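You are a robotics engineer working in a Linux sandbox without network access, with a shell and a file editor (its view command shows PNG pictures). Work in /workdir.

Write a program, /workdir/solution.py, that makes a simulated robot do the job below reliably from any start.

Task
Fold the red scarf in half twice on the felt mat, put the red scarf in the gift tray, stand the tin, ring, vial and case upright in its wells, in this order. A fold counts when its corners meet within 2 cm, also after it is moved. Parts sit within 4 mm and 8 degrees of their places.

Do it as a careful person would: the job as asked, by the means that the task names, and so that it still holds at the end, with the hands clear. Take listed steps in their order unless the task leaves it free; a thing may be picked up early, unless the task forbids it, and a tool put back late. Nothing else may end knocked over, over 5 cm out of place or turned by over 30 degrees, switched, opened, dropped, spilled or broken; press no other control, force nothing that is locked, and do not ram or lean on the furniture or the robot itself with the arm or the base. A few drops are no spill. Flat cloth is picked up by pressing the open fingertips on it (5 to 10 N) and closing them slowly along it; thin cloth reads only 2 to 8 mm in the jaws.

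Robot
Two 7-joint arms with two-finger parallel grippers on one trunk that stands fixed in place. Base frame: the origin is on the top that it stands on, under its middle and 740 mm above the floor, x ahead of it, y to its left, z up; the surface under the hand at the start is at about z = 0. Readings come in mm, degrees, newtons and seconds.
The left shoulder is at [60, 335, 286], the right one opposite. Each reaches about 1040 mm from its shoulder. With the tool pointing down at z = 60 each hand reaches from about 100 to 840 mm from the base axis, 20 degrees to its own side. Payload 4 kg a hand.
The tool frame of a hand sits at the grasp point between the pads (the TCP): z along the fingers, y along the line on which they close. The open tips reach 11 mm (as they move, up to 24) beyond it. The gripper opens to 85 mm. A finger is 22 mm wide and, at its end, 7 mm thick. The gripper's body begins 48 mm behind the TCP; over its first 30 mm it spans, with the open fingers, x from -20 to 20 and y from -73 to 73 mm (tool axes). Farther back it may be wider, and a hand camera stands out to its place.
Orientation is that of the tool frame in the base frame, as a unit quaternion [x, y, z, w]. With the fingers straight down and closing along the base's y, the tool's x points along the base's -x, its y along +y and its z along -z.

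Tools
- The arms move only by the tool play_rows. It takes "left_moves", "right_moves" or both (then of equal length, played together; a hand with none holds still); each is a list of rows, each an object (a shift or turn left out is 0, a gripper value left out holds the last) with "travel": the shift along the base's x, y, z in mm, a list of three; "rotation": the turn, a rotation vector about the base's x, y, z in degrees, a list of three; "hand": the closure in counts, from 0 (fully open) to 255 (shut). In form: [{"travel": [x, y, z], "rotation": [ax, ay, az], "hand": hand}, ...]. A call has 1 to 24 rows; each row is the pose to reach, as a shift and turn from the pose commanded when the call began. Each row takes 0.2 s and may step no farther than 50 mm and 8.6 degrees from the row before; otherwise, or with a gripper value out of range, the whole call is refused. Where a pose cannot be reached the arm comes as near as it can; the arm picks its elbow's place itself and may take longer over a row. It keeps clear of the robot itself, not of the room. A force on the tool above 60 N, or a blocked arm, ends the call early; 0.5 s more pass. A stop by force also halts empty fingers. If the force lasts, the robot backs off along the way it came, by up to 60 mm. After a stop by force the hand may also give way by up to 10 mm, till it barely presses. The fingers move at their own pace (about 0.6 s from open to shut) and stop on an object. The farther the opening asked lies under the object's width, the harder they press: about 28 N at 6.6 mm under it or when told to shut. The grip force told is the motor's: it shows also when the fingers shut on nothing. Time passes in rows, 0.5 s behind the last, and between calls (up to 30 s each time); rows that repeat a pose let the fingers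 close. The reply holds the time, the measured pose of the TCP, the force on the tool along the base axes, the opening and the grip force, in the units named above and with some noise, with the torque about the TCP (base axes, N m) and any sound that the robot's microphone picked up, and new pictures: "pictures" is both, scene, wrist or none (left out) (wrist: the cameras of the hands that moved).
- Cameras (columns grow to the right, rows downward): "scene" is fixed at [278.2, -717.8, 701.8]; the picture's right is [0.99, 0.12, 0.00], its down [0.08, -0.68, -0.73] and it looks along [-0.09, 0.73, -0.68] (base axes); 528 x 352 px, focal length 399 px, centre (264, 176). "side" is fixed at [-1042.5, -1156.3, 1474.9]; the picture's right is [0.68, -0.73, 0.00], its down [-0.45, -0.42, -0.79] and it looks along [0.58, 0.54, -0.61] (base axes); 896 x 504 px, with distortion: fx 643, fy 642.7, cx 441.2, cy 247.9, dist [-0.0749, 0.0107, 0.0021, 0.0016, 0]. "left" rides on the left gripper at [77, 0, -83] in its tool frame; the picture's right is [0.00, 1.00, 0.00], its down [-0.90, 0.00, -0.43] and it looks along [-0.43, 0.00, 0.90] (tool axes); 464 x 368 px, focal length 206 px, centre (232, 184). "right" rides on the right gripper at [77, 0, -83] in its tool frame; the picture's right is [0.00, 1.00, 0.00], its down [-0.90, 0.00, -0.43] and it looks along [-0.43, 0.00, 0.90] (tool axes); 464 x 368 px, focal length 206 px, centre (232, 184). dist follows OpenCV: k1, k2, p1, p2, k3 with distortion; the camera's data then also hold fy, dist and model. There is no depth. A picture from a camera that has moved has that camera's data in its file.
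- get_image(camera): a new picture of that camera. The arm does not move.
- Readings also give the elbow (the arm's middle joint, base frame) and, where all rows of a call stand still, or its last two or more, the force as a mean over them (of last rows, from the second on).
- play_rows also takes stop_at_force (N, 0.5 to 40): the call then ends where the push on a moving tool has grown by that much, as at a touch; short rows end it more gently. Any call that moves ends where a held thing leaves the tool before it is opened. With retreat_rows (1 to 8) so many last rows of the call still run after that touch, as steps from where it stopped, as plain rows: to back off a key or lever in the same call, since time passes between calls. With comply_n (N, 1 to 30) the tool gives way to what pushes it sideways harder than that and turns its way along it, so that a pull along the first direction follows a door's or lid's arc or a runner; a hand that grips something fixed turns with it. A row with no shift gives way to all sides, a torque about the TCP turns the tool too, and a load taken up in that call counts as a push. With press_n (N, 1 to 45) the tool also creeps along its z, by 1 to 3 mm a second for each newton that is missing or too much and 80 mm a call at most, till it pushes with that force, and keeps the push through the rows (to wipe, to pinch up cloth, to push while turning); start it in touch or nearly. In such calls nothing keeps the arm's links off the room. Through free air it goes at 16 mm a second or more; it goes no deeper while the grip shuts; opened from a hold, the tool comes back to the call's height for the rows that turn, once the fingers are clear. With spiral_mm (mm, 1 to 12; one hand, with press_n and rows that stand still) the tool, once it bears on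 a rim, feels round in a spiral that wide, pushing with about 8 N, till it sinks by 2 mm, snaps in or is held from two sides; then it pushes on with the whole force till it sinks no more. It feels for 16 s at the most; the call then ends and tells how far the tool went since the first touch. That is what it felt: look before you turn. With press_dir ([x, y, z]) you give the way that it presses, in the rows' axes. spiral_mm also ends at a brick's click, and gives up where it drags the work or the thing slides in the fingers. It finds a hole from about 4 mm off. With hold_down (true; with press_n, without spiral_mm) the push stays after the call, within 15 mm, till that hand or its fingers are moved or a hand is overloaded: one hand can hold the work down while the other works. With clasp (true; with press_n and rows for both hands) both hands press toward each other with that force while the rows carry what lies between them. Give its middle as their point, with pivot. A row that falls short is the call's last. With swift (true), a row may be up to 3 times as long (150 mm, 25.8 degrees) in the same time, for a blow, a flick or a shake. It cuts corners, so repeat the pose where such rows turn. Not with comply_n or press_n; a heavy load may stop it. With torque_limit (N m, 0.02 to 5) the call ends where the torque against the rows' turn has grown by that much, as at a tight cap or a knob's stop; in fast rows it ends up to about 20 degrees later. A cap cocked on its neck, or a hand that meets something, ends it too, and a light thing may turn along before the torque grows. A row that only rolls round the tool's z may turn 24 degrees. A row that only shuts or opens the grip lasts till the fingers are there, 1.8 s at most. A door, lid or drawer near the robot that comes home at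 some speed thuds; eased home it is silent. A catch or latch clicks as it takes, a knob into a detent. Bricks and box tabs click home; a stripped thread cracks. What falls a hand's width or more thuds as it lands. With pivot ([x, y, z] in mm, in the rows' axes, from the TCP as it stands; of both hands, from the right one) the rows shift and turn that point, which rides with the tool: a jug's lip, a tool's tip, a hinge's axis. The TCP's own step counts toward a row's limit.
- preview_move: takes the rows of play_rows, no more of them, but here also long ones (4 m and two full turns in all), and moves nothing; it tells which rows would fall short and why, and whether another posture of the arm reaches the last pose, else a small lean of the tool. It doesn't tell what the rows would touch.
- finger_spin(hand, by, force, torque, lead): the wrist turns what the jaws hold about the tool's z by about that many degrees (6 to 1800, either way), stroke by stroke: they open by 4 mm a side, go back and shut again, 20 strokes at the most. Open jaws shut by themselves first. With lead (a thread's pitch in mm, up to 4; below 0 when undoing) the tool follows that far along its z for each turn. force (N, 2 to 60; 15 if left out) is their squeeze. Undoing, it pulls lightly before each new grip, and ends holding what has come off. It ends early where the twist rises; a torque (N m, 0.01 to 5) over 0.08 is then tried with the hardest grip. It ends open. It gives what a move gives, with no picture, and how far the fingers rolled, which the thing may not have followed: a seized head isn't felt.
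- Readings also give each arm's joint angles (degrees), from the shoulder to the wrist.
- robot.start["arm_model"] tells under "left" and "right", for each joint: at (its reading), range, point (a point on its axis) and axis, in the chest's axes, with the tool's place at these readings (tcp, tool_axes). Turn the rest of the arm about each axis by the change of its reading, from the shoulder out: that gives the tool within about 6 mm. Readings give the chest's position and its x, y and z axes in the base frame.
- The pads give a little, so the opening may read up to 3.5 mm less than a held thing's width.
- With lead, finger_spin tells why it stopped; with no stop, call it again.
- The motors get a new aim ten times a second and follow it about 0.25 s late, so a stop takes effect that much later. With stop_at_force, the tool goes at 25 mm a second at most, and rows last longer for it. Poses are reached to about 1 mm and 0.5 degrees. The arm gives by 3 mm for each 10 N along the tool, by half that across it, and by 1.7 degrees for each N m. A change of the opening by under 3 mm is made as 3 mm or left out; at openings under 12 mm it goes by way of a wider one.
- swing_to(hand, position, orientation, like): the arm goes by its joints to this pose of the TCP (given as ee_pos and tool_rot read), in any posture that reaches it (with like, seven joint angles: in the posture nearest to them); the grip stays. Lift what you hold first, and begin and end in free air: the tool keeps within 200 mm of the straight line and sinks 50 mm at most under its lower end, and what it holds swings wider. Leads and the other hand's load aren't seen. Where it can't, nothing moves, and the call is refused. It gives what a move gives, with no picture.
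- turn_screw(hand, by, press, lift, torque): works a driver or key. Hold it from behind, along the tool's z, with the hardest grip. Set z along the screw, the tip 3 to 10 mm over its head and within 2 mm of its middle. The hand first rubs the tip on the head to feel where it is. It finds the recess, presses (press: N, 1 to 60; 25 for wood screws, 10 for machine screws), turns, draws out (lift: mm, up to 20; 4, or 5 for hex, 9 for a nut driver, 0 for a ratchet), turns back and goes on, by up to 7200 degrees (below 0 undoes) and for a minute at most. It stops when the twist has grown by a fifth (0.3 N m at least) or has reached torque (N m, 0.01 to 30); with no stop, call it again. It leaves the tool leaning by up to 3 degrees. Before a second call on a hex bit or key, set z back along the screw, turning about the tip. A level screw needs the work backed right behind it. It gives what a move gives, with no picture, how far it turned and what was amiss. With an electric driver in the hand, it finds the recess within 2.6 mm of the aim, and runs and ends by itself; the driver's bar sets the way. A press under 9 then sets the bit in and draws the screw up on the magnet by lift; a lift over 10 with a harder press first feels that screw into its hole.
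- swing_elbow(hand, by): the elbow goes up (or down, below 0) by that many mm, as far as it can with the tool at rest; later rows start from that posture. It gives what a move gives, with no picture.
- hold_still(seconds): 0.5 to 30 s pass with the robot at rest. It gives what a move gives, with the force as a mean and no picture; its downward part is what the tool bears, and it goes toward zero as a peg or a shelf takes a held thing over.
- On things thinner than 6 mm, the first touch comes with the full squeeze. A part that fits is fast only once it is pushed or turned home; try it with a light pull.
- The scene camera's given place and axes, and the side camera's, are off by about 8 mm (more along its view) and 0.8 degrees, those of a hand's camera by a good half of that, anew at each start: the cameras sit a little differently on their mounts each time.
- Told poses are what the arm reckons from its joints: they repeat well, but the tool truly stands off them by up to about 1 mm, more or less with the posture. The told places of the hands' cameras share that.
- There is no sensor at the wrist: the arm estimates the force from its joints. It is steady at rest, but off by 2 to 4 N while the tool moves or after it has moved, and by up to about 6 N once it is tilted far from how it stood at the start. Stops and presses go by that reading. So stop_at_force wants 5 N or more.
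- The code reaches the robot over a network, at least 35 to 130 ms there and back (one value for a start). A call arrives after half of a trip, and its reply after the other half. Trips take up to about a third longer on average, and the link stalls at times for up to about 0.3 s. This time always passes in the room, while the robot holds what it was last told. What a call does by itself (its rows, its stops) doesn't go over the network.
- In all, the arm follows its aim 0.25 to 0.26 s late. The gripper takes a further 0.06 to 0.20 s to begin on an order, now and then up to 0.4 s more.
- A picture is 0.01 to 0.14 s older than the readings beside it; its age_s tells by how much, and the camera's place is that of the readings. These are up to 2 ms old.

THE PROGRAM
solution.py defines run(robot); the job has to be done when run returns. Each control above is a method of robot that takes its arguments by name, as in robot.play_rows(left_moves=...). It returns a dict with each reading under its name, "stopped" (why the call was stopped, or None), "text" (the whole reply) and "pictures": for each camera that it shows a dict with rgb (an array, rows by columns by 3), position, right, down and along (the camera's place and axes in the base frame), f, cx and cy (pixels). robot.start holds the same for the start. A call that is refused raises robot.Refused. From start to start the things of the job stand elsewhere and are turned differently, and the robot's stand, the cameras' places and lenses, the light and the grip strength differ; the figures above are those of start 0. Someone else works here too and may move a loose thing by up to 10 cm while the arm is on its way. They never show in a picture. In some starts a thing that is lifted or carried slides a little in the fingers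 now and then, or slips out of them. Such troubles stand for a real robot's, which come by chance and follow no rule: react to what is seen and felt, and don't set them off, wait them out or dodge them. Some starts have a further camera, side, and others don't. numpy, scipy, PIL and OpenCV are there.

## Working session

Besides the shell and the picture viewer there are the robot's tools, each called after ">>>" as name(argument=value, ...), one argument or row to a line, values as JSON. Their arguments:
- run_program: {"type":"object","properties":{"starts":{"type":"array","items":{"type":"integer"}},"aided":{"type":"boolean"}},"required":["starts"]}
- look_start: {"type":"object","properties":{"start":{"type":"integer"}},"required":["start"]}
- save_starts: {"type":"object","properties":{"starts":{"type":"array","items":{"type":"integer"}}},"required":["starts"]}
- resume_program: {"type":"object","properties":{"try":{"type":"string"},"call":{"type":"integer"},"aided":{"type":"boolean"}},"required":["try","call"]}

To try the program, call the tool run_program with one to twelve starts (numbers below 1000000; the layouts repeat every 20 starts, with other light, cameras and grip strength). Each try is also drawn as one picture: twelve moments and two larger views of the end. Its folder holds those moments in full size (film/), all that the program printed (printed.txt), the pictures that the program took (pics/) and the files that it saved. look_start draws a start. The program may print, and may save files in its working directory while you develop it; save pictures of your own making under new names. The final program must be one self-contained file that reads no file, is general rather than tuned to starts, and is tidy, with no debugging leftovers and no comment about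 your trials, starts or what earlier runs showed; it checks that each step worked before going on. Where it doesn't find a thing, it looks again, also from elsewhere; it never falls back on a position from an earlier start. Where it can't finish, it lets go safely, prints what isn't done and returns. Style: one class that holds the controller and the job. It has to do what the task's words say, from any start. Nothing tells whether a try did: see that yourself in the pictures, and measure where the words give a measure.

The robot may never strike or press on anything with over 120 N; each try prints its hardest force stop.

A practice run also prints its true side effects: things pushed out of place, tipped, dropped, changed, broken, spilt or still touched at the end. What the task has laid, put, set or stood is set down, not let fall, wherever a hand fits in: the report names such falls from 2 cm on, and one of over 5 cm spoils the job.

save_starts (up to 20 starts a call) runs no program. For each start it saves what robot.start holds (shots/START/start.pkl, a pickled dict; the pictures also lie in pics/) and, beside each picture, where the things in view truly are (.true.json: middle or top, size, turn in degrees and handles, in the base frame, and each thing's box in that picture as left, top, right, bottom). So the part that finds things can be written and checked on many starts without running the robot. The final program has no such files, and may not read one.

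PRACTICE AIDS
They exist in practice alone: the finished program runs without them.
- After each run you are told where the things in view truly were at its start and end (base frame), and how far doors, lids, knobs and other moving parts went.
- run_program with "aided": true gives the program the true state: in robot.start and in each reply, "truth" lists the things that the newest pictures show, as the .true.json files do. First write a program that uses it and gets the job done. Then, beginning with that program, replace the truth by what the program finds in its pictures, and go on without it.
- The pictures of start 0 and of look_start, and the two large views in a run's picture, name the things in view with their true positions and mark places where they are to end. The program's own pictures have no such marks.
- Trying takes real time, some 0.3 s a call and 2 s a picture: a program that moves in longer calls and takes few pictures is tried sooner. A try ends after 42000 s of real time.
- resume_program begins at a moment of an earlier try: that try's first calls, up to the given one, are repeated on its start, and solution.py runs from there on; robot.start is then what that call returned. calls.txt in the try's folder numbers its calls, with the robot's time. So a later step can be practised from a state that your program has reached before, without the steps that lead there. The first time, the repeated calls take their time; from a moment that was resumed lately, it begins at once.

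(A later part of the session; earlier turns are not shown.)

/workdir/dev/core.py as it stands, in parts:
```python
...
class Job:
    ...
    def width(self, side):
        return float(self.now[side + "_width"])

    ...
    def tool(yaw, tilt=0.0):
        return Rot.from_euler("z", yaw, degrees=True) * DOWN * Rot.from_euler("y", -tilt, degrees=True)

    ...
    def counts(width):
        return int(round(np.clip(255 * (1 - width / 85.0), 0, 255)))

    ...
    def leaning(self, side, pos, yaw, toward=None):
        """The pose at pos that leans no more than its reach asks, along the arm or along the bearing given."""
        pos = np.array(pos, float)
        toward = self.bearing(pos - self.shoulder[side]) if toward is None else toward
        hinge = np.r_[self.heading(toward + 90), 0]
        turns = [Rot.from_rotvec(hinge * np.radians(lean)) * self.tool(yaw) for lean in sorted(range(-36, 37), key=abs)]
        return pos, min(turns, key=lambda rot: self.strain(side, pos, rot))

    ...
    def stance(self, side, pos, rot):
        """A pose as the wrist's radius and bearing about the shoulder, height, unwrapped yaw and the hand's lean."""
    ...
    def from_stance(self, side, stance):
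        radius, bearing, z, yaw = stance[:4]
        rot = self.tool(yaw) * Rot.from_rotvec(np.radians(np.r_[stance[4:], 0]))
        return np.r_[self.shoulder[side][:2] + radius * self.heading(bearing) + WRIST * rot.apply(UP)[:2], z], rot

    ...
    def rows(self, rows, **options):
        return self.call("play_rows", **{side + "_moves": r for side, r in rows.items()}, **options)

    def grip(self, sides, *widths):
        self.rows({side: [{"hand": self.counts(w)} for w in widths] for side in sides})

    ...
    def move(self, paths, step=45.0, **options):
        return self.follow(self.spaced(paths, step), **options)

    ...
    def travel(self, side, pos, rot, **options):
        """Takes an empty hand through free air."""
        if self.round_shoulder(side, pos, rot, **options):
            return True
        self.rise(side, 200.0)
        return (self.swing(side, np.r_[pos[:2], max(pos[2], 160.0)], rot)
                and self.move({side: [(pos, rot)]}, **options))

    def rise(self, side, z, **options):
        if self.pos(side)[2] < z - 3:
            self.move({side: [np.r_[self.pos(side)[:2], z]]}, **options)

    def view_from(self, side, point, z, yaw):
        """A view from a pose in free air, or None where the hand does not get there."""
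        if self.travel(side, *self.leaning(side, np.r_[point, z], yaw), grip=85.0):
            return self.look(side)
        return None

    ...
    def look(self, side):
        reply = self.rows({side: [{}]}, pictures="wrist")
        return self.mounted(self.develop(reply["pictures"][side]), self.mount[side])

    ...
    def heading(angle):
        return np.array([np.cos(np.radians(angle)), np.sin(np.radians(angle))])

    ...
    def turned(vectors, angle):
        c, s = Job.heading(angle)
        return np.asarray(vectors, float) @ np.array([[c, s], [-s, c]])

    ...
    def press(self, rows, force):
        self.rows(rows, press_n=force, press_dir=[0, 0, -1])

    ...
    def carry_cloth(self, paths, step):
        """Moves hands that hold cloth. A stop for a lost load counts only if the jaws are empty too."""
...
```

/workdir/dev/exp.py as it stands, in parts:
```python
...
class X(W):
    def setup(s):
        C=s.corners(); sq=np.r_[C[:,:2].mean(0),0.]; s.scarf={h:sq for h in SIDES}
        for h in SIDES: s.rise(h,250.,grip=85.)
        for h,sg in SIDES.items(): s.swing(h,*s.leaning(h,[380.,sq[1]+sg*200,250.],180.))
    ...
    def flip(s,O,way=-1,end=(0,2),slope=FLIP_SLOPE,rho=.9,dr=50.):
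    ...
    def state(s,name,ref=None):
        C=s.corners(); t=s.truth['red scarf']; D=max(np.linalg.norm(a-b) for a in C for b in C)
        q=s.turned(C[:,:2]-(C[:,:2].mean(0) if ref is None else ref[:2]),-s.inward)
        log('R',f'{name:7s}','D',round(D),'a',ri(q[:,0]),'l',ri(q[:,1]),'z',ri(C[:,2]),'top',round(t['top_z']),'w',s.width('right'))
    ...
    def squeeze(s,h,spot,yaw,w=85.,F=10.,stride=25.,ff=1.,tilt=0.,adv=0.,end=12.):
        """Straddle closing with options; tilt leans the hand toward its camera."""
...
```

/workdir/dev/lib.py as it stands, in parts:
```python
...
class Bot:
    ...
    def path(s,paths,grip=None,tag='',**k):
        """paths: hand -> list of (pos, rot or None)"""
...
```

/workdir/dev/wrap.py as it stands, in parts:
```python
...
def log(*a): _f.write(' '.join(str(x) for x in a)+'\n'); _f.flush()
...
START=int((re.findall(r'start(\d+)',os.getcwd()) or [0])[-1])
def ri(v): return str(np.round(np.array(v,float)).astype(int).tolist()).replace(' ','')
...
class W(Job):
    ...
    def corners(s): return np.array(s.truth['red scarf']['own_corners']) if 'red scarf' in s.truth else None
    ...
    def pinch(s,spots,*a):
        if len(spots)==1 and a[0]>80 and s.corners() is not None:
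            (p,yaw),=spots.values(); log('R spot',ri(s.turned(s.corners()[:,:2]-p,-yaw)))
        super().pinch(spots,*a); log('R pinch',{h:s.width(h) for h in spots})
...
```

```bash
cd /workdir; cat dev/p4_parts.py; cat dev/wrap.py
```

```text
    # ------------------------------------------------------------------ handling the parts

    def measure_wells(self):
        for _ in range(2):
            above = self.within("right", self.insert[:2] + self.turned([30, 0], self.insert[5]), 240, 640)
            views = list(filter(None, [self.view_from("right", above, 130.0, yaw + self.insert[5]) for yaw in (270, 180)]))
            if views:
                pose, support = self.fit(views, "insert", self.snap(views[-1], "insert", self.insert, 12)[0])
                if support > 0.6:
                    self.insert = pose
                    return
            self.find_tray()
        raise RuntimeError("the wells cannot be made out")

    def well(self, name):
        return self.insert[:2] + self.turned([PARTS[name][2], 0], self.insert[5])

    def note_parts(self, view):
        """Notes where the parts that are not in the tray yet stand in this view."""
        found = {name: self.find_part(view, name) for name in PARTS if name not in self.done}
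        self.loose.update({name: pose for name, pose in found.items() if pose is not None})

    def search(self, name):
        """Looks at the table round the tray, from one place after the other, until the part shows."""
        self.loose.pop(name, None)
        for offset in ((120, -70), (-60, -110), (260, -110), (60, 90), (-200, -80), (330, 60)):
            point = self.within("right", self.insert[:2] + self.turned(offset, self.insert[5]), 320, 600)
            if np.linalg.norm(point) > 230:
                view = self.view_from("right", point, 330.0, 180.0 + self.bearing(point - self.shoulder["right"][:2]))
                if view:
                    self.note_parts(view)
                if name in self.loose:
                    return
        raise RuntimeError(f"the {name} is not in sight")

    def holding(self, name, foot, yaw, tilt):
        """The pose of the hand that holds a part with its foot here: the fingers leave its lowest 10 mm free."""
        rot = self.tool(yaw, tilt)
        c, s = self.heading(abs(tilt))
        return foot + (10.5 + 11 * s + 8 * c) * UP - (self.tip(PARTS[name][0]) - 8) * rot.apply(UP), rot

    def crowding(self, name, pos, rot):
        """How near the open hand comes to the other parts, the tray and the robot's own posts; 0 when clear."""
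        half = PARTS[name][0] / 2 + OPEN_BY / 2 + 4
        balls = np.array([[x, s * half, 14, 5] for x in (-7, 7) for s in (-1, 1)]
                         + [[0, s * 55, -62, 24] for s in (-1, 1)] + [[84, s * 12, -86, 16] for s in (-1, 1)], float)
        spots = pos + rot.apply(balls[:, :3])
        posts = [(pose[:2], PARTS[other][0] * (0.7 if other == "case" else 0.5), PARTS[other][1])
                 for other, pose in self.loose.items() if other != name]
        posts += [(self.shoulder["right"][:2], 55, 400), (self.chest[:2], 60, 900)]
        gaps = [np.maximum(np.linalg.norm(spots[:, :2] - place, axis=1) - radius, spots[:, 2] - top)
                for place, radius, top in posts]
        x, y = self.turned(spots[:, :2] - self.insert[:2], -self.insert[5]).T
        gaps.append(np.max([np.abs(x) - 109, np.abs(y - 107) - 150, spots[:, 2] - 30], 0))
        return float(np.clip(10 + balls[:, 3] - np.min(gaps, 0), 0, None).sum())

    def plan(self, name, pose, ruled_out):
        """Yaw at the part, yaw at the well and the tilt kept between them, so that the part stays upright."""
        def awkward(foot, yaw, tilt):
            pos, rot = self.holding(name, foot, yaw, tilt)
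            twist = (yaw - self.bearing(self.wrist("right", pos, rot))) % 360
            return 10 * (self.strain("right", pos, rot) + max(0, abs(twist - 180) - 160))

        seat = np.r_[self.well(name), WELL_FLOOR]
        plans = []
        for tilt in range(0, 37, 3):
            drop = min((self.insert[5] + a for a in (180, 0)), key=lambda yaw: awkward(seat, yaw, tilt))
            for yaw in (pose[5] + np.arange(0, 360, 90) if name == "case" else np.arange(0, 360, 15)):
                if all(abs((yaw - other + 180) % 360 - 180) > 20 for other in ruled_out):
                    cost = (tilt + awkward(seat, drop, tilt) + awkward(pose[:3], yaw, tilt)
                            + 3 * self.crowding(name, *self.holding(name, pose[:3], yaw, tilt))
                            + 6 * abs(self.heading(yaw - self.insert[5])[0]) + 0.01 * abs(yaw % 360 - 200))
                    plans.append((cost, yaw, drop, tilt))
        if not plans:
            raise RuntimeError(f"the hand cannot get at the {name}")
        return min(plans)[1:]

    def approach(self, name):
        """Comes down over a part, look by look, following it if it is moved. Gives the grasp that fits."""
        ruled_out, plan, planned, level = [], None, None, 0
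        for _ in range(16):
            if name not in self.loose:
                self.rise("right", 200.0)
                self.search(name)
                level = 0
            pose = self.loose[name]
            if plan is None or np.linalg.norm(pose[:2] - planned[:2]) > 8:
                plan, planned = self.plan(name, pose, ruled_out), pose
            yaw, drop, tilt = plan
            yaw += (pose[5] - planned[5] + 45) % 90 - 45
            pos, rot = self.holding(name, pose[:3], yaw, tilt)
            if level == len(HOVERS):
                return pose, yaw, drop, tilt
            self.rise("right", pos[2] + HOVERS[level])
            if not self.travel("right", pos + HOVERS[level] * UP, rot, grip=PARTS[name][0] + OPEN_BY):
                ruled_out.append(yaw)
                plan, level = None, 0
                continue
            view = self.look("right")
            seen = self.find_part(view, name, pose)
            if seen is None:
                del self.loose[name]
                continue
            self.loose[name] = seen
            moved = np.linalg.norm(seen[:2] - pose[:2])
            level = level + 1 if moved < (8 if level == 0 else 2.5) else 0 if moved > 8 else level
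        raise RuntimeError(f"the {name} does not keep still")

    def in_hand(self, name, offset, yaw):
        """Measures the held part. Gives its foot in the tool's frame, or None if it is gone."""
        view = self.look("right")
        if self.width("right") < PARTS[name][0] - 5:
            return None
        expected = np.r_[self.pos("right") + self.ori("right").apply(offset), 0, 0, yaw]
        pose, support = self.fit([view], name, self.snap(view, name, expected, 8)[0])
        self.report(name, view, expected, pose, support)
        return offset

    def report(self, *args):
        pass

    def pick(self, name):
        """Grips a part and lifts it. Gives its foot in the tool's frame and the hand's turn at the well, or None."""
        width = PARTS[name][0]
        pose, yaw, drop, tilt = self.approach(name)
        pos, rot = self.holding(name, pose[:3], yaw, tilt)
        self.move({"right": [(pos + (HOVERS[-1] - 4) * UP, rot)]})
        if self.move({"right": [(pos, rot)]}, step=6.0, stop_at_force=8.0):
            self.grip(["right"], width - 7)
            if abs(self.width("right") - width + 1.5) < 3.5:
                offset = self.ori("right").inv().apply(pose[:3] - self.pos("right")) * (1, 0, 1)
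                self.move({"right": [pos + CARRY * UP]}, step=20.0)
                del self.loose[name]
                offset = self.in_hand(name, offset, yaw)
                if offset is not None:
                    return offset, self.tool(drop, tilt), drop
        self.grip(["right"], width + OPEN_BY)
        self.rise("right", pos[2] + HOVERS[0])
        return None

    def seat(self, name, offset, rot, yaw):
        """Carries the held part over its well and sets it in. Tells whether it went down to the well's floor."""
        def hand(z):
            return np.r_[self.well(name), z] - rot.apply(offset), rot

        def foot():
            return (self.pos("right") + self.ori("right").apply(offset))[2]

        if not self.round_shoulder("right", *hand(CARRY)):
            return False
        self.move({"right": [hand(INSERT_TOP + 22)]})
        offset = self.in_hand(name, offset, yaw)
        if offset is None:
            return False
        self.move({"right": [hand(INSERT_TOP + 4)]})
        self.move({"right": [hand(WELL_FLOOR - 1.5)]}, step=2.0, stop_at_force=6.0)
        if foot() > INSERT_TOP - 4:
            self.rows({"right": [{}] * 3}, press_n=10.0, press_dir=[0, 0, -1], spiral_mm=4.0)
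        return foot() < INSERT_TOP - 4

    def seated(self, name, view):
        """Whether a part stands in its well in this view."""
        home = np.r_[self.well(name), WELL_FLOOR, 0, 0, self.insert[5]]
        pose, support = self.fit([view], name, self.snap(view, name, home, 4)[0])
        self.report(name, view, home, pose, support)
        return support > 0.35 and np.linalg.norm(pose[:2] - home[:2]) < 3.5

    def stand(self, name):
        for _ in range(5):
            held = self.pick(name)
            if held is None:
                continue
            went_in = self.seat(name, *held)
            self.grip(["right"], PARTS[name][0] + 8)
            self.move({"right": [self.pos("right") + 25 * UP]}, step=10.0)
            self.rise("right", 115.0)
            if self.seated(name, self.look("right")) and went_in:
                return
        raise RuntimeError(f"the {name} does not stand in its well")

    # ------------------------------------------------------------------ the job

    def let_go(self):
        """Sets down whatever a hand still holds, opens the jaws and lifts the hands."""
        for side in SIDES:
            try:
                if self.now[side + "_grip_force"] > 5 and self.width(side) > 0.25:
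                    self.move({side: [np.r_[self.pos(side)[:2], 30.0]]}, step=10.0, stop_at_force=8.0)
                self.grip([side], min(85.0, self.width(side) + 25))
                self.rise(side, 200.0)
            except self.robot.Refused as refusal:
                print(f"The {side} hand could not be cleared: {refusal}")

    def work(self):
        try:
            self.survey()
            crease, angle = self.fold_once()
            self.done.append("first fold")
            corner = self.fold_again(crease, angle)
            self.done.append("second fold")
            self.stow_scarf(corner, angle)
            self.done.append("scarf in the tray")
            self.measure_wells()
            for name in PARTS:
                self.stand(name)
                self.done.append(name)
            self.rise("right", 220.0)
            print("The scarf lies folded in the tray and the four parts stand in their wells.")
        except (RuntimeError, self.robot.Refused) as trouble:
            self.let_go()
            missing = [step for step in ("first fold", "second fold", "scarf in the tray", *PARTS)
                       if step not in self.done]
            print(f"Stopped: {trouble}. Not done: {', '.join(missing)}.")


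def run(robot):
    Job(robot).work()
"""Logging subclass for practice runs; the truth is only written down, never used."""
import os,time,pickle,sys,traceback,numpy as np
from PIL import Image
import core
from core import *
_f=open('log.txt','w')
def log(*a): _f.write(' '.join(str(x) for x in a)+'\n'); _f.flush()
import re
START=int((re.findall(r'start(\d+)',os.getcwd()) or [0])[-1])
def ri(v): return str(np.round(np.array(v,float)).astype(int).tolist()).replace(' ','')
def r1(v): return str(np.round(np.array(v,float),1).tolist()).replace(' ','')
NAMES=dict(tin='hair pin tin',ring='wooden scarf ring',vial='glitter vial',case='brooch case')
SKIP={'call','rows','follow','move','press','grip','travel','round_shoulder','swing','rise','view_from','look','carry_cloth','<listcomp>','<dictcomp>','<genexpr>'}
class W(Job):
    n=0
    def __init__(s,robot):
        super().__init__(robot); s.truth={}; s.note(robot.start); s.last={}
    def note(s,o):
        for x in o.get('truth',[]) or []: s.truth[x['name']+('_top' if 'top' in x else '')]=dict(x,n=s.n)
    def tag(s):
        f=sys._getframe(2)
        while f.f_code.co_name in SKIP: f=f.f_back
        return f.f_code.co_name
    def call(s,name,**k):
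        t=time.time(); s.n+=1; tag=s.tag()
        try: o=super().call(name,**k)
        except s.robot.Refused as e:
            log(f'[{s.n} {tag} {name}] REFUSED',e); raise
        line=f"[{s.n} {tag} {name.replace('play_rows','')}] r{time.time()-t:.0f} t={o.get('clock')}"
        for h in SIDES:
            if h+'_moves' in k or k.get('hand')==h: line+=f" {h[0]}{r1(o[h+'_ee_pos'])} F{ri(o[h+'_contact_force'])} w{o[h+'_width']} g{o[h+'_grip_force']:.0f} q{ri(o[h+'_joint angles'])}"
        s.note(o)
        for x in o.get('truth',[]) or []:
            if x['name']=='red scarf': d=f" S{ri(x['own_corners'])} top{x['top_z']:.0f} op{x['lies_open']}"
            elif x['name'] in NAMES.values() or (x['name']=='gift tray' and 'centre' in x): d=f" {x['name'].split()[-1]}{ri(x['centre'])}y{x['yaw']:.0f}t{x['tilt']:.0f}"
            else: continue
            if s.last.get(x['name'])!=d: line+=d; s.last[x['name']]=d
        log(line,*[l for l in o['text'].split('\n') if not l.startswith(('clock','left_','right_','chest','left joints allow','right joints allow','left mean','right mean','picture'))])
        for cam,p in (o.get('pictures') or {}).items():
            f=f'v{s.n:03d}_{tag}_{cam}'; Image.fromarray(np.asarray(p['rgb'],np.uint8)).save(f+'.png')
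            pickle.dump({**{a:b for a,b in p.items() if a!='rgb'},'ee':o.get(cam+'_ee_pos'),'rot':o.get(cam+'_tool_rot'),'w':o.get(cam+'_width'),'truth':s.truth,'mount':s.mount.get(cam),'insert':s.insert,'done':list(s.done)},open(f+'.pkl','wb'))
        return o
    def corners(s): return np.array(s.truth['red scarf']['own_corners']) if 'red scarf' in s.truth else None
    def spread(s,name):
        C=s.corners()
        if C is None: return
        t=s.truth['red scarf']; D=max(np.linalg.norm(C[i]-C[j]) for i in range(4) for j in range(i))
        log('R',name,ri(C[:,:2]-C[:,:2].mean(0)),'z',ri(C[:,2]),'max',round(D),'top',round(t['top_z']),'op',t['lies_open'])
    def study_scarf(s,side,views):
        super().study_scarf(side,views); log('R scarf',side,r1(s.scarf[side]),'mount',r1(s.mount[side]))
    def pinch(s,spots,*a):
        if len(spots)==1 and a[0]>80 and s.corners() is not None:
            (p,yaw),=spots.values(); log('R spot',ri(s.turned(s.corners()[:,:2]-p,-yaw)))
        super().pinch(spots,*a); log('R pinch',{h:s.width(h) for h in spots})
    def fold_once(s):
        O,a=super().fold_once(); C=s.corners()
        if C is not None: log('R lay1',ri(C[:,:2]-O),'d',ri((C[0]-C[3])[:2]),ri((C[1]-C[2])[:2]))
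        return O,a
    def flip_shift(s,far,near,*a):
        r=super().flip_shift(far,near,*a); log('R seen',r1(far),r1(near),'shift',r1(r)); return r
    def fold_again(s,*a):
        r=super().fold_again(*a); s.spread('flip'); return r
    def stow_scarf(s,*a):
        try: super().stow_scarf(*a)
        finally: s.spread('tray')
    def measure_wells(s):
        super().measure_wells(); log('R insert',r1(s.insert),s.truth.get('gift tray',{}).get('centre'))
    def plan(s,name,*a):
        r=super().plan(name,*a); log('R plan',name,ri(a[0][:2]),ri(r)); return r
    def report(s,name,view,expected,pose,support):
        t=s.truth.get(NAMES[name])
        log('R',sys._getframe(1).f_code.co_name,name,'seen',r1(pose-expected),round(support,2),*(['true',r1(np.array(t['centre'])-[0,0,PARTS[name][1]/2]-expected[:3]),'tilt',t['tilt'],'yaw',t['yaw']] if t else []))
    def stand(s,name):
        try: super().stand(name)
        finally:
            t=s.truth.get(NAMES[name]); tr=s.truth.get('gift tray')
            if t and tr: log('R END',name,ri(np.array(t['centre'])-np.r_[np.array(tr['centre'][:2])+[PARTS[name][2],-107],8+PARTS[name][1]/2]),'tilt',t['tilt'],'yaw',t['yaw'])
    def let_go(s):
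        log('R FAIL',traceback.format_exc().strip().split('\n')[-1]); super().let_go()
    def parts_only(s):
        try:
            s.survey(); s.measure_wells()
            for name in PARTS: s.stand(name); s.done.append(name)
            s.rise('right',220.)
        except (RuntimeError,s.robot.Refused) as e: s.let_go(); print(e)
```

```bash
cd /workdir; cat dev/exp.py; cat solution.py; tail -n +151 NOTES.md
```

```text
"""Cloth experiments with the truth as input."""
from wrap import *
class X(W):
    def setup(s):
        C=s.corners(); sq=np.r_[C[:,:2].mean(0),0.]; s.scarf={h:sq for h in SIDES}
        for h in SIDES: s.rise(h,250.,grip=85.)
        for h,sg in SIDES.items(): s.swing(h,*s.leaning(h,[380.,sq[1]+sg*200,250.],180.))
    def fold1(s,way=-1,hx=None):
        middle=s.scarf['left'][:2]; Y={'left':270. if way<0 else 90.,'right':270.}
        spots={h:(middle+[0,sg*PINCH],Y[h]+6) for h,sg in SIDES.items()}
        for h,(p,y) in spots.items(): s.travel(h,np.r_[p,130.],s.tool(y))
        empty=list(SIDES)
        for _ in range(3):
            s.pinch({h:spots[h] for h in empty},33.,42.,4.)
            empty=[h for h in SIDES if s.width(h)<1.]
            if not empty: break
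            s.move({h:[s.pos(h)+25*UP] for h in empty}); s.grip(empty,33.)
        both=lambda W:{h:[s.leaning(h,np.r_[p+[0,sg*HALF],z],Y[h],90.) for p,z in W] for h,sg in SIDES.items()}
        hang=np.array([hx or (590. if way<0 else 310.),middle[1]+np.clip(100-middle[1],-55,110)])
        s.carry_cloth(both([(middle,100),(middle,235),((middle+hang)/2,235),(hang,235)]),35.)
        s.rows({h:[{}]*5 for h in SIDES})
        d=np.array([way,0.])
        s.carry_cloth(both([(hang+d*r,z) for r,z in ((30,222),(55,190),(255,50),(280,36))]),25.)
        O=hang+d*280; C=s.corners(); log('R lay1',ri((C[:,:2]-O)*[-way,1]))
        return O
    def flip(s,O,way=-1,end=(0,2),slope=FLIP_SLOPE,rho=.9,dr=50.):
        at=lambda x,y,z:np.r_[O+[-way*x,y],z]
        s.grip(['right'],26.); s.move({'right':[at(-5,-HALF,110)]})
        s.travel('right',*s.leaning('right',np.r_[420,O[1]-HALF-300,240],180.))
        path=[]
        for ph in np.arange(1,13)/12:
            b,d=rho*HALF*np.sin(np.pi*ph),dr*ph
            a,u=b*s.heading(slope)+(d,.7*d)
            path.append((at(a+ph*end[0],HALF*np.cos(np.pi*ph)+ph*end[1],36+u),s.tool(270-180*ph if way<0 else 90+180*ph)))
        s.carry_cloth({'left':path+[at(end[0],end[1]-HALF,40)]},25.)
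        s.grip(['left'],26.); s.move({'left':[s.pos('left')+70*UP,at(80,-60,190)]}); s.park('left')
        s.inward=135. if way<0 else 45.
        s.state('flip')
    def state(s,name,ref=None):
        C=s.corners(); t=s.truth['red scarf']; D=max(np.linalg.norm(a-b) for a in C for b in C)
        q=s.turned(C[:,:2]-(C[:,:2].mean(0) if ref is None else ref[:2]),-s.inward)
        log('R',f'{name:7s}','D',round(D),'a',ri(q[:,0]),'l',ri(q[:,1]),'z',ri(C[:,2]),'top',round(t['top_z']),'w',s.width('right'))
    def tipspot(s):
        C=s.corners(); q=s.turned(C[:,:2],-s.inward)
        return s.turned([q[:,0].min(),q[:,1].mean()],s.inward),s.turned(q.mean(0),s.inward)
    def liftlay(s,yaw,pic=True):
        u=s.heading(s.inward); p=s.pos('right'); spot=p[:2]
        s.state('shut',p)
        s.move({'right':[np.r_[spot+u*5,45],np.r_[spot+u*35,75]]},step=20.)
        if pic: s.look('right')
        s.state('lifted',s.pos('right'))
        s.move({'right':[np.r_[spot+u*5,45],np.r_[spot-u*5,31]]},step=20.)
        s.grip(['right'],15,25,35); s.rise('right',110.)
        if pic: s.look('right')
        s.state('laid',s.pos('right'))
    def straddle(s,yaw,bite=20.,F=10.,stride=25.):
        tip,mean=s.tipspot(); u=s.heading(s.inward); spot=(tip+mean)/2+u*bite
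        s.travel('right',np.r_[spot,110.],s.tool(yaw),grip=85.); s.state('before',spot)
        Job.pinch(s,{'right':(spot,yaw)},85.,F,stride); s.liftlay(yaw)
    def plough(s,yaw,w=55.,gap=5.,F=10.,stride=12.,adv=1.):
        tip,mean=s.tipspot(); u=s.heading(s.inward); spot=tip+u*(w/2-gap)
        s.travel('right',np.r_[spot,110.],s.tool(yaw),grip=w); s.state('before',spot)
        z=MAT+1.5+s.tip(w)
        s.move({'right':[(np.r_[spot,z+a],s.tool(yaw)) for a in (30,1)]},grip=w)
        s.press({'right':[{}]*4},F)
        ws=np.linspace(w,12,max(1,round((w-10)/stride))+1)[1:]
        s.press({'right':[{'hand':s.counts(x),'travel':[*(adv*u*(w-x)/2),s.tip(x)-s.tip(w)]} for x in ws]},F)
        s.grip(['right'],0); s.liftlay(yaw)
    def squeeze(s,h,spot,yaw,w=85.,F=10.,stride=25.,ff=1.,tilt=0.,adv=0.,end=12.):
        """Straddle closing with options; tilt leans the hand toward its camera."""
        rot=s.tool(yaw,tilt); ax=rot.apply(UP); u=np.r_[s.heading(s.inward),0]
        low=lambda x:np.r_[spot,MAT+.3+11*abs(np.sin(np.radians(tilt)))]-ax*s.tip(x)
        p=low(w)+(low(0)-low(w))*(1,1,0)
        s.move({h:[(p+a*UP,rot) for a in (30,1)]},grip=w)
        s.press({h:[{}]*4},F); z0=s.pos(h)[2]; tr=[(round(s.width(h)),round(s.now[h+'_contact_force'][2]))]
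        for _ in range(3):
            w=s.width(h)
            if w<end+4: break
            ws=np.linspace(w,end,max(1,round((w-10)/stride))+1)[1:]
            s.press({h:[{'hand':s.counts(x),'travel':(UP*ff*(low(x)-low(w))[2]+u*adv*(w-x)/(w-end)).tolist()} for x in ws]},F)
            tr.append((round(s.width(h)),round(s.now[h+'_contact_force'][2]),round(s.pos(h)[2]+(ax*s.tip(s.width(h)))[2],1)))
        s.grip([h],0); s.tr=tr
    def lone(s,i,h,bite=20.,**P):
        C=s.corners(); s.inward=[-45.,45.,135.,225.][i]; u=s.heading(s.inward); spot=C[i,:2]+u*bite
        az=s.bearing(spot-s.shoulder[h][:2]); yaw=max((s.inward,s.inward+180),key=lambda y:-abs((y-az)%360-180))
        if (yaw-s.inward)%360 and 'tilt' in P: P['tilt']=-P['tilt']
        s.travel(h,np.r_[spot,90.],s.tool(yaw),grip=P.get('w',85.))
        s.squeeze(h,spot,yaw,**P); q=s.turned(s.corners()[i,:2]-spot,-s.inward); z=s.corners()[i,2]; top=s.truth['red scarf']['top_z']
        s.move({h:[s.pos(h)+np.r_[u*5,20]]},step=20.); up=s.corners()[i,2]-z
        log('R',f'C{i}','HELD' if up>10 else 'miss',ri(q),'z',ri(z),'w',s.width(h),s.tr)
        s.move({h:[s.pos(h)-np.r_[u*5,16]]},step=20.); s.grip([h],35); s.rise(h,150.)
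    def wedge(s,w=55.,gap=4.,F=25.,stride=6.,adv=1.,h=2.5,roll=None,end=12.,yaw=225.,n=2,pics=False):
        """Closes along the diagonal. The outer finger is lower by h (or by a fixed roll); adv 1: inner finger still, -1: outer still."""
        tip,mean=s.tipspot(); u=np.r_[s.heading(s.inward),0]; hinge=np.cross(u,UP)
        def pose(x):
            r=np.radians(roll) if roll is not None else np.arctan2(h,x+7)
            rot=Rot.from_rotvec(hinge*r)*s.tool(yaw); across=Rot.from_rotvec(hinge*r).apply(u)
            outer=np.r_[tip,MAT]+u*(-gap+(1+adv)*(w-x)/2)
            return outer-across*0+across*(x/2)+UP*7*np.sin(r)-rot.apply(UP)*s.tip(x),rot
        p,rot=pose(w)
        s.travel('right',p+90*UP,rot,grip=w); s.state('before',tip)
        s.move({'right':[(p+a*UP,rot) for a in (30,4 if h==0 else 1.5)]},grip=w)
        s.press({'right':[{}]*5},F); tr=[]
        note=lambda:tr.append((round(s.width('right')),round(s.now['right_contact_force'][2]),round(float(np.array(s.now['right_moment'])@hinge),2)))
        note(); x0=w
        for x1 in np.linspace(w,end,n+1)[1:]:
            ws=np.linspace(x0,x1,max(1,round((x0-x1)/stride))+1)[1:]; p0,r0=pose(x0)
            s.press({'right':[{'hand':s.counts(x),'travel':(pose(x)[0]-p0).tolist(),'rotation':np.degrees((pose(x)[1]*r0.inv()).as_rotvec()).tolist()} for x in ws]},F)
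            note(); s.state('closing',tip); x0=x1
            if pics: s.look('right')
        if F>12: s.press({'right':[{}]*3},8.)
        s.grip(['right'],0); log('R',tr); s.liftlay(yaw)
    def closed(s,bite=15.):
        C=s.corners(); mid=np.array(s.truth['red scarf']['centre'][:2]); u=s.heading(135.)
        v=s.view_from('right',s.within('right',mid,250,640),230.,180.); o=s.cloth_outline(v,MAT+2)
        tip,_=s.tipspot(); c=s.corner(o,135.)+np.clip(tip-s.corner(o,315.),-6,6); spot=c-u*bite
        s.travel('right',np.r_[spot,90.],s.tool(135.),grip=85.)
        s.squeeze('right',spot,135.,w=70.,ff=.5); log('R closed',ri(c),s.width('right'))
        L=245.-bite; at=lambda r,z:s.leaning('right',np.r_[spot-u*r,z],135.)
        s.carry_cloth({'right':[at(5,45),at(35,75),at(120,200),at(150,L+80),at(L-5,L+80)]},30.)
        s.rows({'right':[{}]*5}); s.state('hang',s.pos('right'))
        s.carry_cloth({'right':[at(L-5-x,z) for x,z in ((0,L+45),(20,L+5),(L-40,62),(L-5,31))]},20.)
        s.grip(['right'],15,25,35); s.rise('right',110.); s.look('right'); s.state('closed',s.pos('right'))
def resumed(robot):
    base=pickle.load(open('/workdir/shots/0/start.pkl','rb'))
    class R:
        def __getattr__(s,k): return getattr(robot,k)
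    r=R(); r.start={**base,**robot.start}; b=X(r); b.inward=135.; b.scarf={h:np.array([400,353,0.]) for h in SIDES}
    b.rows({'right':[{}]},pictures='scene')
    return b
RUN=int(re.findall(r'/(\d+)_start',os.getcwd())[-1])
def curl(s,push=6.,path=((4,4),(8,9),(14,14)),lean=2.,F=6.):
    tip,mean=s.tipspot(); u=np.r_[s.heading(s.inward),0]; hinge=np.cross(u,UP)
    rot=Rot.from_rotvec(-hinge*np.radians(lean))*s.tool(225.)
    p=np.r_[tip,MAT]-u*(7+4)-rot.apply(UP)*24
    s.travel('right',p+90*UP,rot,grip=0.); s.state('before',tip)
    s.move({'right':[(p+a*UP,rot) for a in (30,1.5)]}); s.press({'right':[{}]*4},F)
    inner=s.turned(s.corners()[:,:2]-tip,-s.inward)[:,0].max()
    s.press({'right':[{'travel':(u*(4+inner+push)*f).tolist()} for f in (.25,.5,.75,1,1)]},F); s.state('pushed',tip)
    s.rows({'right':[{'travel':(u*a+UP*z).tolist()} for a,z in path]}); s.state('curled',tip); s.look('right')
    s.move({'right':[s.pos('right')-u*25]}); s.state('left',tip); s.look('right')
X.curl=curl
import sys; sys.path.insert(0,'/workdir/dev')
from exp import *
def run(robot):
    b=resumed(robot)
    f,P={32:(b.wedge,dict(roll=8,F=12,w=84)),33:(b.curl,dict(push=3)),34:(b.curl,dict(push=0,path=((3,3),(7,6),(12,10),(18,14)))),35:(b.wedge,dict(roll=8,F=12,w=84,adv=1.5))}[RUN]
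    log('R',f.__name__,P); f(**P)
```

View /workdir/start0/pics/000_scene.png

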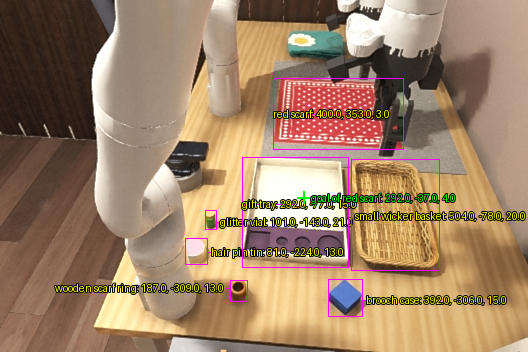

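```bash
cd /workdir
cat > dev/exp2.py <<'E'
"""Corner experiments, second set."""
from exp import *
class Y(X):
    TH=10.; W1=33.; F1=42.
    def fold1(s):
        middle=s.scarf['left'][:2]
        spots={h:(middle+[0,sg*PINCH],270.+s.TH) for h,sg in SIDES.items()}
        for h,(p,y) in spots.items(): s.travel(h,np.r_[p,130.],s.tool(y))
        empty=list(SIDES)
        for _ in range(3):
            s.pinch({h:spots[h] for h in empty},s.W1,s.F1,4.)
            s.rows({h:[{}] for h in SIDES},pictures='wrist'); log('R top',s.truth['red scarf']['top_z'])
            empty=[h for h in SIDES if s.width(h)<1.]
            if not empty: break
            s.move({h:[s.pos(h)+25*UP] for h in empty}); s.grip(empty,s.W1)
        both=lambda W:{h:[s.leaning(h,np.r_[p+[0,sg*HALF],z],270.,90.) for p,z in W] for h,sg in SIDES.items()}
        hang=np.array([590.,middle[1]+np.clip(100-middle[1],-25,110)])
        s.carry_cloth(both([(middle,100),(middle,235),((middle+hang)/2,235),(hang,235)]),35.)
        s.rows({h:[{}]*5 for h in SIDES})
        d=np.array([-1,0.])
        s.carry_cloth(both([(hang+d*r,z) for r,z in ((30,222),(55,190),(255,50),(280,36))]),25.)
        O=hang+d*280; C=s.corners(); log('R lay1',ri((C[0]-C[3])[:2]),ri((C[1]-C[2])[:2]),'w',[s.width(h) for h in SIDES])
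        return O
    def frame(s):
        """Outermost tip, innermost tip, and lateral middle of the four tips."""
        q=s.turned(s.corners()[:,:2],-s.inward); return q[:,0].min(),q[:,0].max(),(q[:,1].min()+q[:,1].max())/2
    def at(s,a,l): return s.turned([a,l],s.inward)
    def over(s,p,rot,w):
        s.rise('right',60.); s.travel('right',np.r_[p[:2],60.],rot,grip=w)
    def push(s,depth=12.,F=10.,w=10.,lean=2.):
        a0,a1,l=s.frame(); u=np.r_[s.heading(s.inward),0]
        rot=Rot.from_rotvec(-np.cross(u,UP)*np.radians(lean))*s.tool(135.)
        p=np.r_[s.at(a0-4-11,l),MAT]-rot.apply(UP)*s.tip(w)
        s.over(p,rot,w); s.move({'right':[(p+1.5*UP,rot)]}); s.press({'right':[{}]*4},F)
        run=4+a1-a0+depth; n=int(run/5)+1
        s.press({'right':[{'travel':(u*run*min(1,k/n)).tolist()} for k in range(1,n+2)]},F)
        s.move({'right':[s.pos('right')-u*3+UP,s.pos('right')-u*6+30*UP]}); s.state('pushed',s.ref)
    def strad(s,bite=20.,F=10.,stride=25.):
        a0,a1,l=s.frame(); spot=s.at((3*a0+a1)/4+bite,l); s.yaw=135.
        s.over(spot,s.tool(135.),85.); s.squeeze('right',spot,135.,F=F,stride=stride); s.state('strad',s.ref)
    def wed(s,w=55.,gap=4.,F=12.,stride=8.,adv=1.,roll=8.,last=None,end=12.):
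        a0,a1,l=s.frame(); tip=s.at(a0,l); u=np.r_[s.heading(s.inward),0]; hinge=np.cross(u,UP); s.yaw=225.
        def pose(x):
            r=np.radians(roll if last is None else np.interp(x,[end,end+20],[last,roll]))
            rot=Rot.from_rotvec(hinge*r)*s.tool(225.); across=Rot.from_rotvec(hinge*r).apply(u)
            outer=np.r_[tip,MAT]+u*(-gap+(1+adv)*(w-x)/2)
            return outer+across*(x/2)+UP*7*np.sin(r)-rot.apply(UP)*s.tip(x),rot
        p,rot=pose(w); s.over(p,rot,w)
        s.move({'right':[(p+1.5*UP,rot)]}); s.press({'right':[{}]*5},F)
        ws=np.linspace(w,end,max(1,round((w-end)/stride))+1)[1:]
        s.press({'right':[{'hand':s.counts(x),'travel':(pose(x)[0]-p).tolist(),'rotation':np.degrees((pose(x)[1]*rot.inv()).as_rotvec()).tolist()} for x in ws]},F)
        if F>12: s.press({'right':[{}]*3},8.)
        s.grip(['right'],0); s.state('wedge',s.ref)
    def release(s):
        s.move({'right':[s.pos('right')+3*UP]}); s.grip(['right'],15,25); s.rise('right',60.); s.state('let',s.ref)
    def test(s):
        u=np.r_[s.heading(s.inward),0]; p=s.pos('right'); z=s.corners()[:,2]
        s.move({'right':[p+u*3+UP*15,p+u*20+UP*40]},step=15.); s.look('right')
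        held=s.corners()[:,2]>22; s.state('lifted',s.pos('right')); log('R TEST','ALL' if held.all() else 'miss',held.astype(int))
        if not held.all(): s.move({'right':[p+u*3+UP*15,p+UP*2]},step=15.); s.release()
        return held.all()
    def transfer(s):
        inward=s.heading(s.inward); spot=s.pos('right')[:2]-20*inward; yaw=s.yaw
        t=s.truth['gift tray']; bay=np.array(t['centre'][:2])+[0,40]; trail=135.
        length=220.; hang,forward,run=bay+120*s.heading(trail),-s.heading(trail),218.
        s.carry_cloth({'right':[s.leaning('right',np.r_[spot+inward*o,z],yaw) for o,z in ((120,200),(150,length+80))]},30.)
        a,b=s.stance('right',s.pos('right'),s.ori('right')),s.stance('right',*s.leaning('right',np.r_[hang,length+80],yaw))
        s.carry_cloth({'right':[s.from_stance('right',a+f*(b-a)) for f in np.arange(1,5)/4]},30.)
        s.rows({'right':[{}]*5},pictures='scene'); s.state('hang',s.pos('right'))
        s.carry_cloth({'right':[s.leaning('right',np.r_[hang+forward*x,z],yaw) for x,z in ((0,length+35),(20,length+5),(run-35,62),(run,31))]},20.)
        s.grip(['right'],15,25,35); s.move({'right':[s.pos('right')+30*UP,np.r_[hang+forward*(run-25),110]]})
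        s.view_from('right',bay+forward*40,220.,135.); s.state('TRAY',bay)
    def trial(s,first,again,n=3):
        s.setup(); O=s.fold1(); s.flip(O); a0,a1,l=s.frame(); s.ref=s.at(a0,l)
        s.view_from('right',s.ref+20*s.heading(135.),130.,135.); s.state('before',s.ref)
        for k in range(n):
            (again if k else first)()
            if s.test(): return s.transfer()
E
cat > solution.py <<'E'
import sys; sys.path.insert(0,'/workdir/dev')
from exp2 import *
def run(robot):
    b=Y(robot); k=(START//20)%12
    def v1(): b.push(12.); b.strad(8.)
    def v2(): b.strad(20.); b.release(); b.wed(50.)
    def v3(): b.wed(84.,last=0.)
    def v4(): b.wed(40.); b.release(); b.strad(6.)
    first,again=[(v1,lambda:b.strad(12.)),(v2,lambda:b.wed(40.)),(v3,lambda:b.wed(40.,last=0.)),(v4,lambda:b.strad(10.))][k%4]
    log('R variant',k%4+1)
    try: b.trial(first,again)
    except RuntimeError as e: log('R FAIL',e)
E
cat lg.py
```

```text
import sys,re,glob
run=sys.argv[1]; pat=sys.argv[2] if len(sys.argv)>2 else '.'; only=sys.argv[3:] 
for f in sorted(glob.glob(f'runs/{run}_start*/log.txt'),key=lambda f:int(f.split('start')[1].split('/')[0])):
    st=f.split('start')[1].split('/')[0]
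    if only and st not in only: continue
    print('==',st)
    for l in open(f):
        if re.search(pat,l): print(re.sub(r' r\d+ t=[\d.]+','',re.sub(r' q\[[^\]]*\]','',l.rstrip()))[:330])
```

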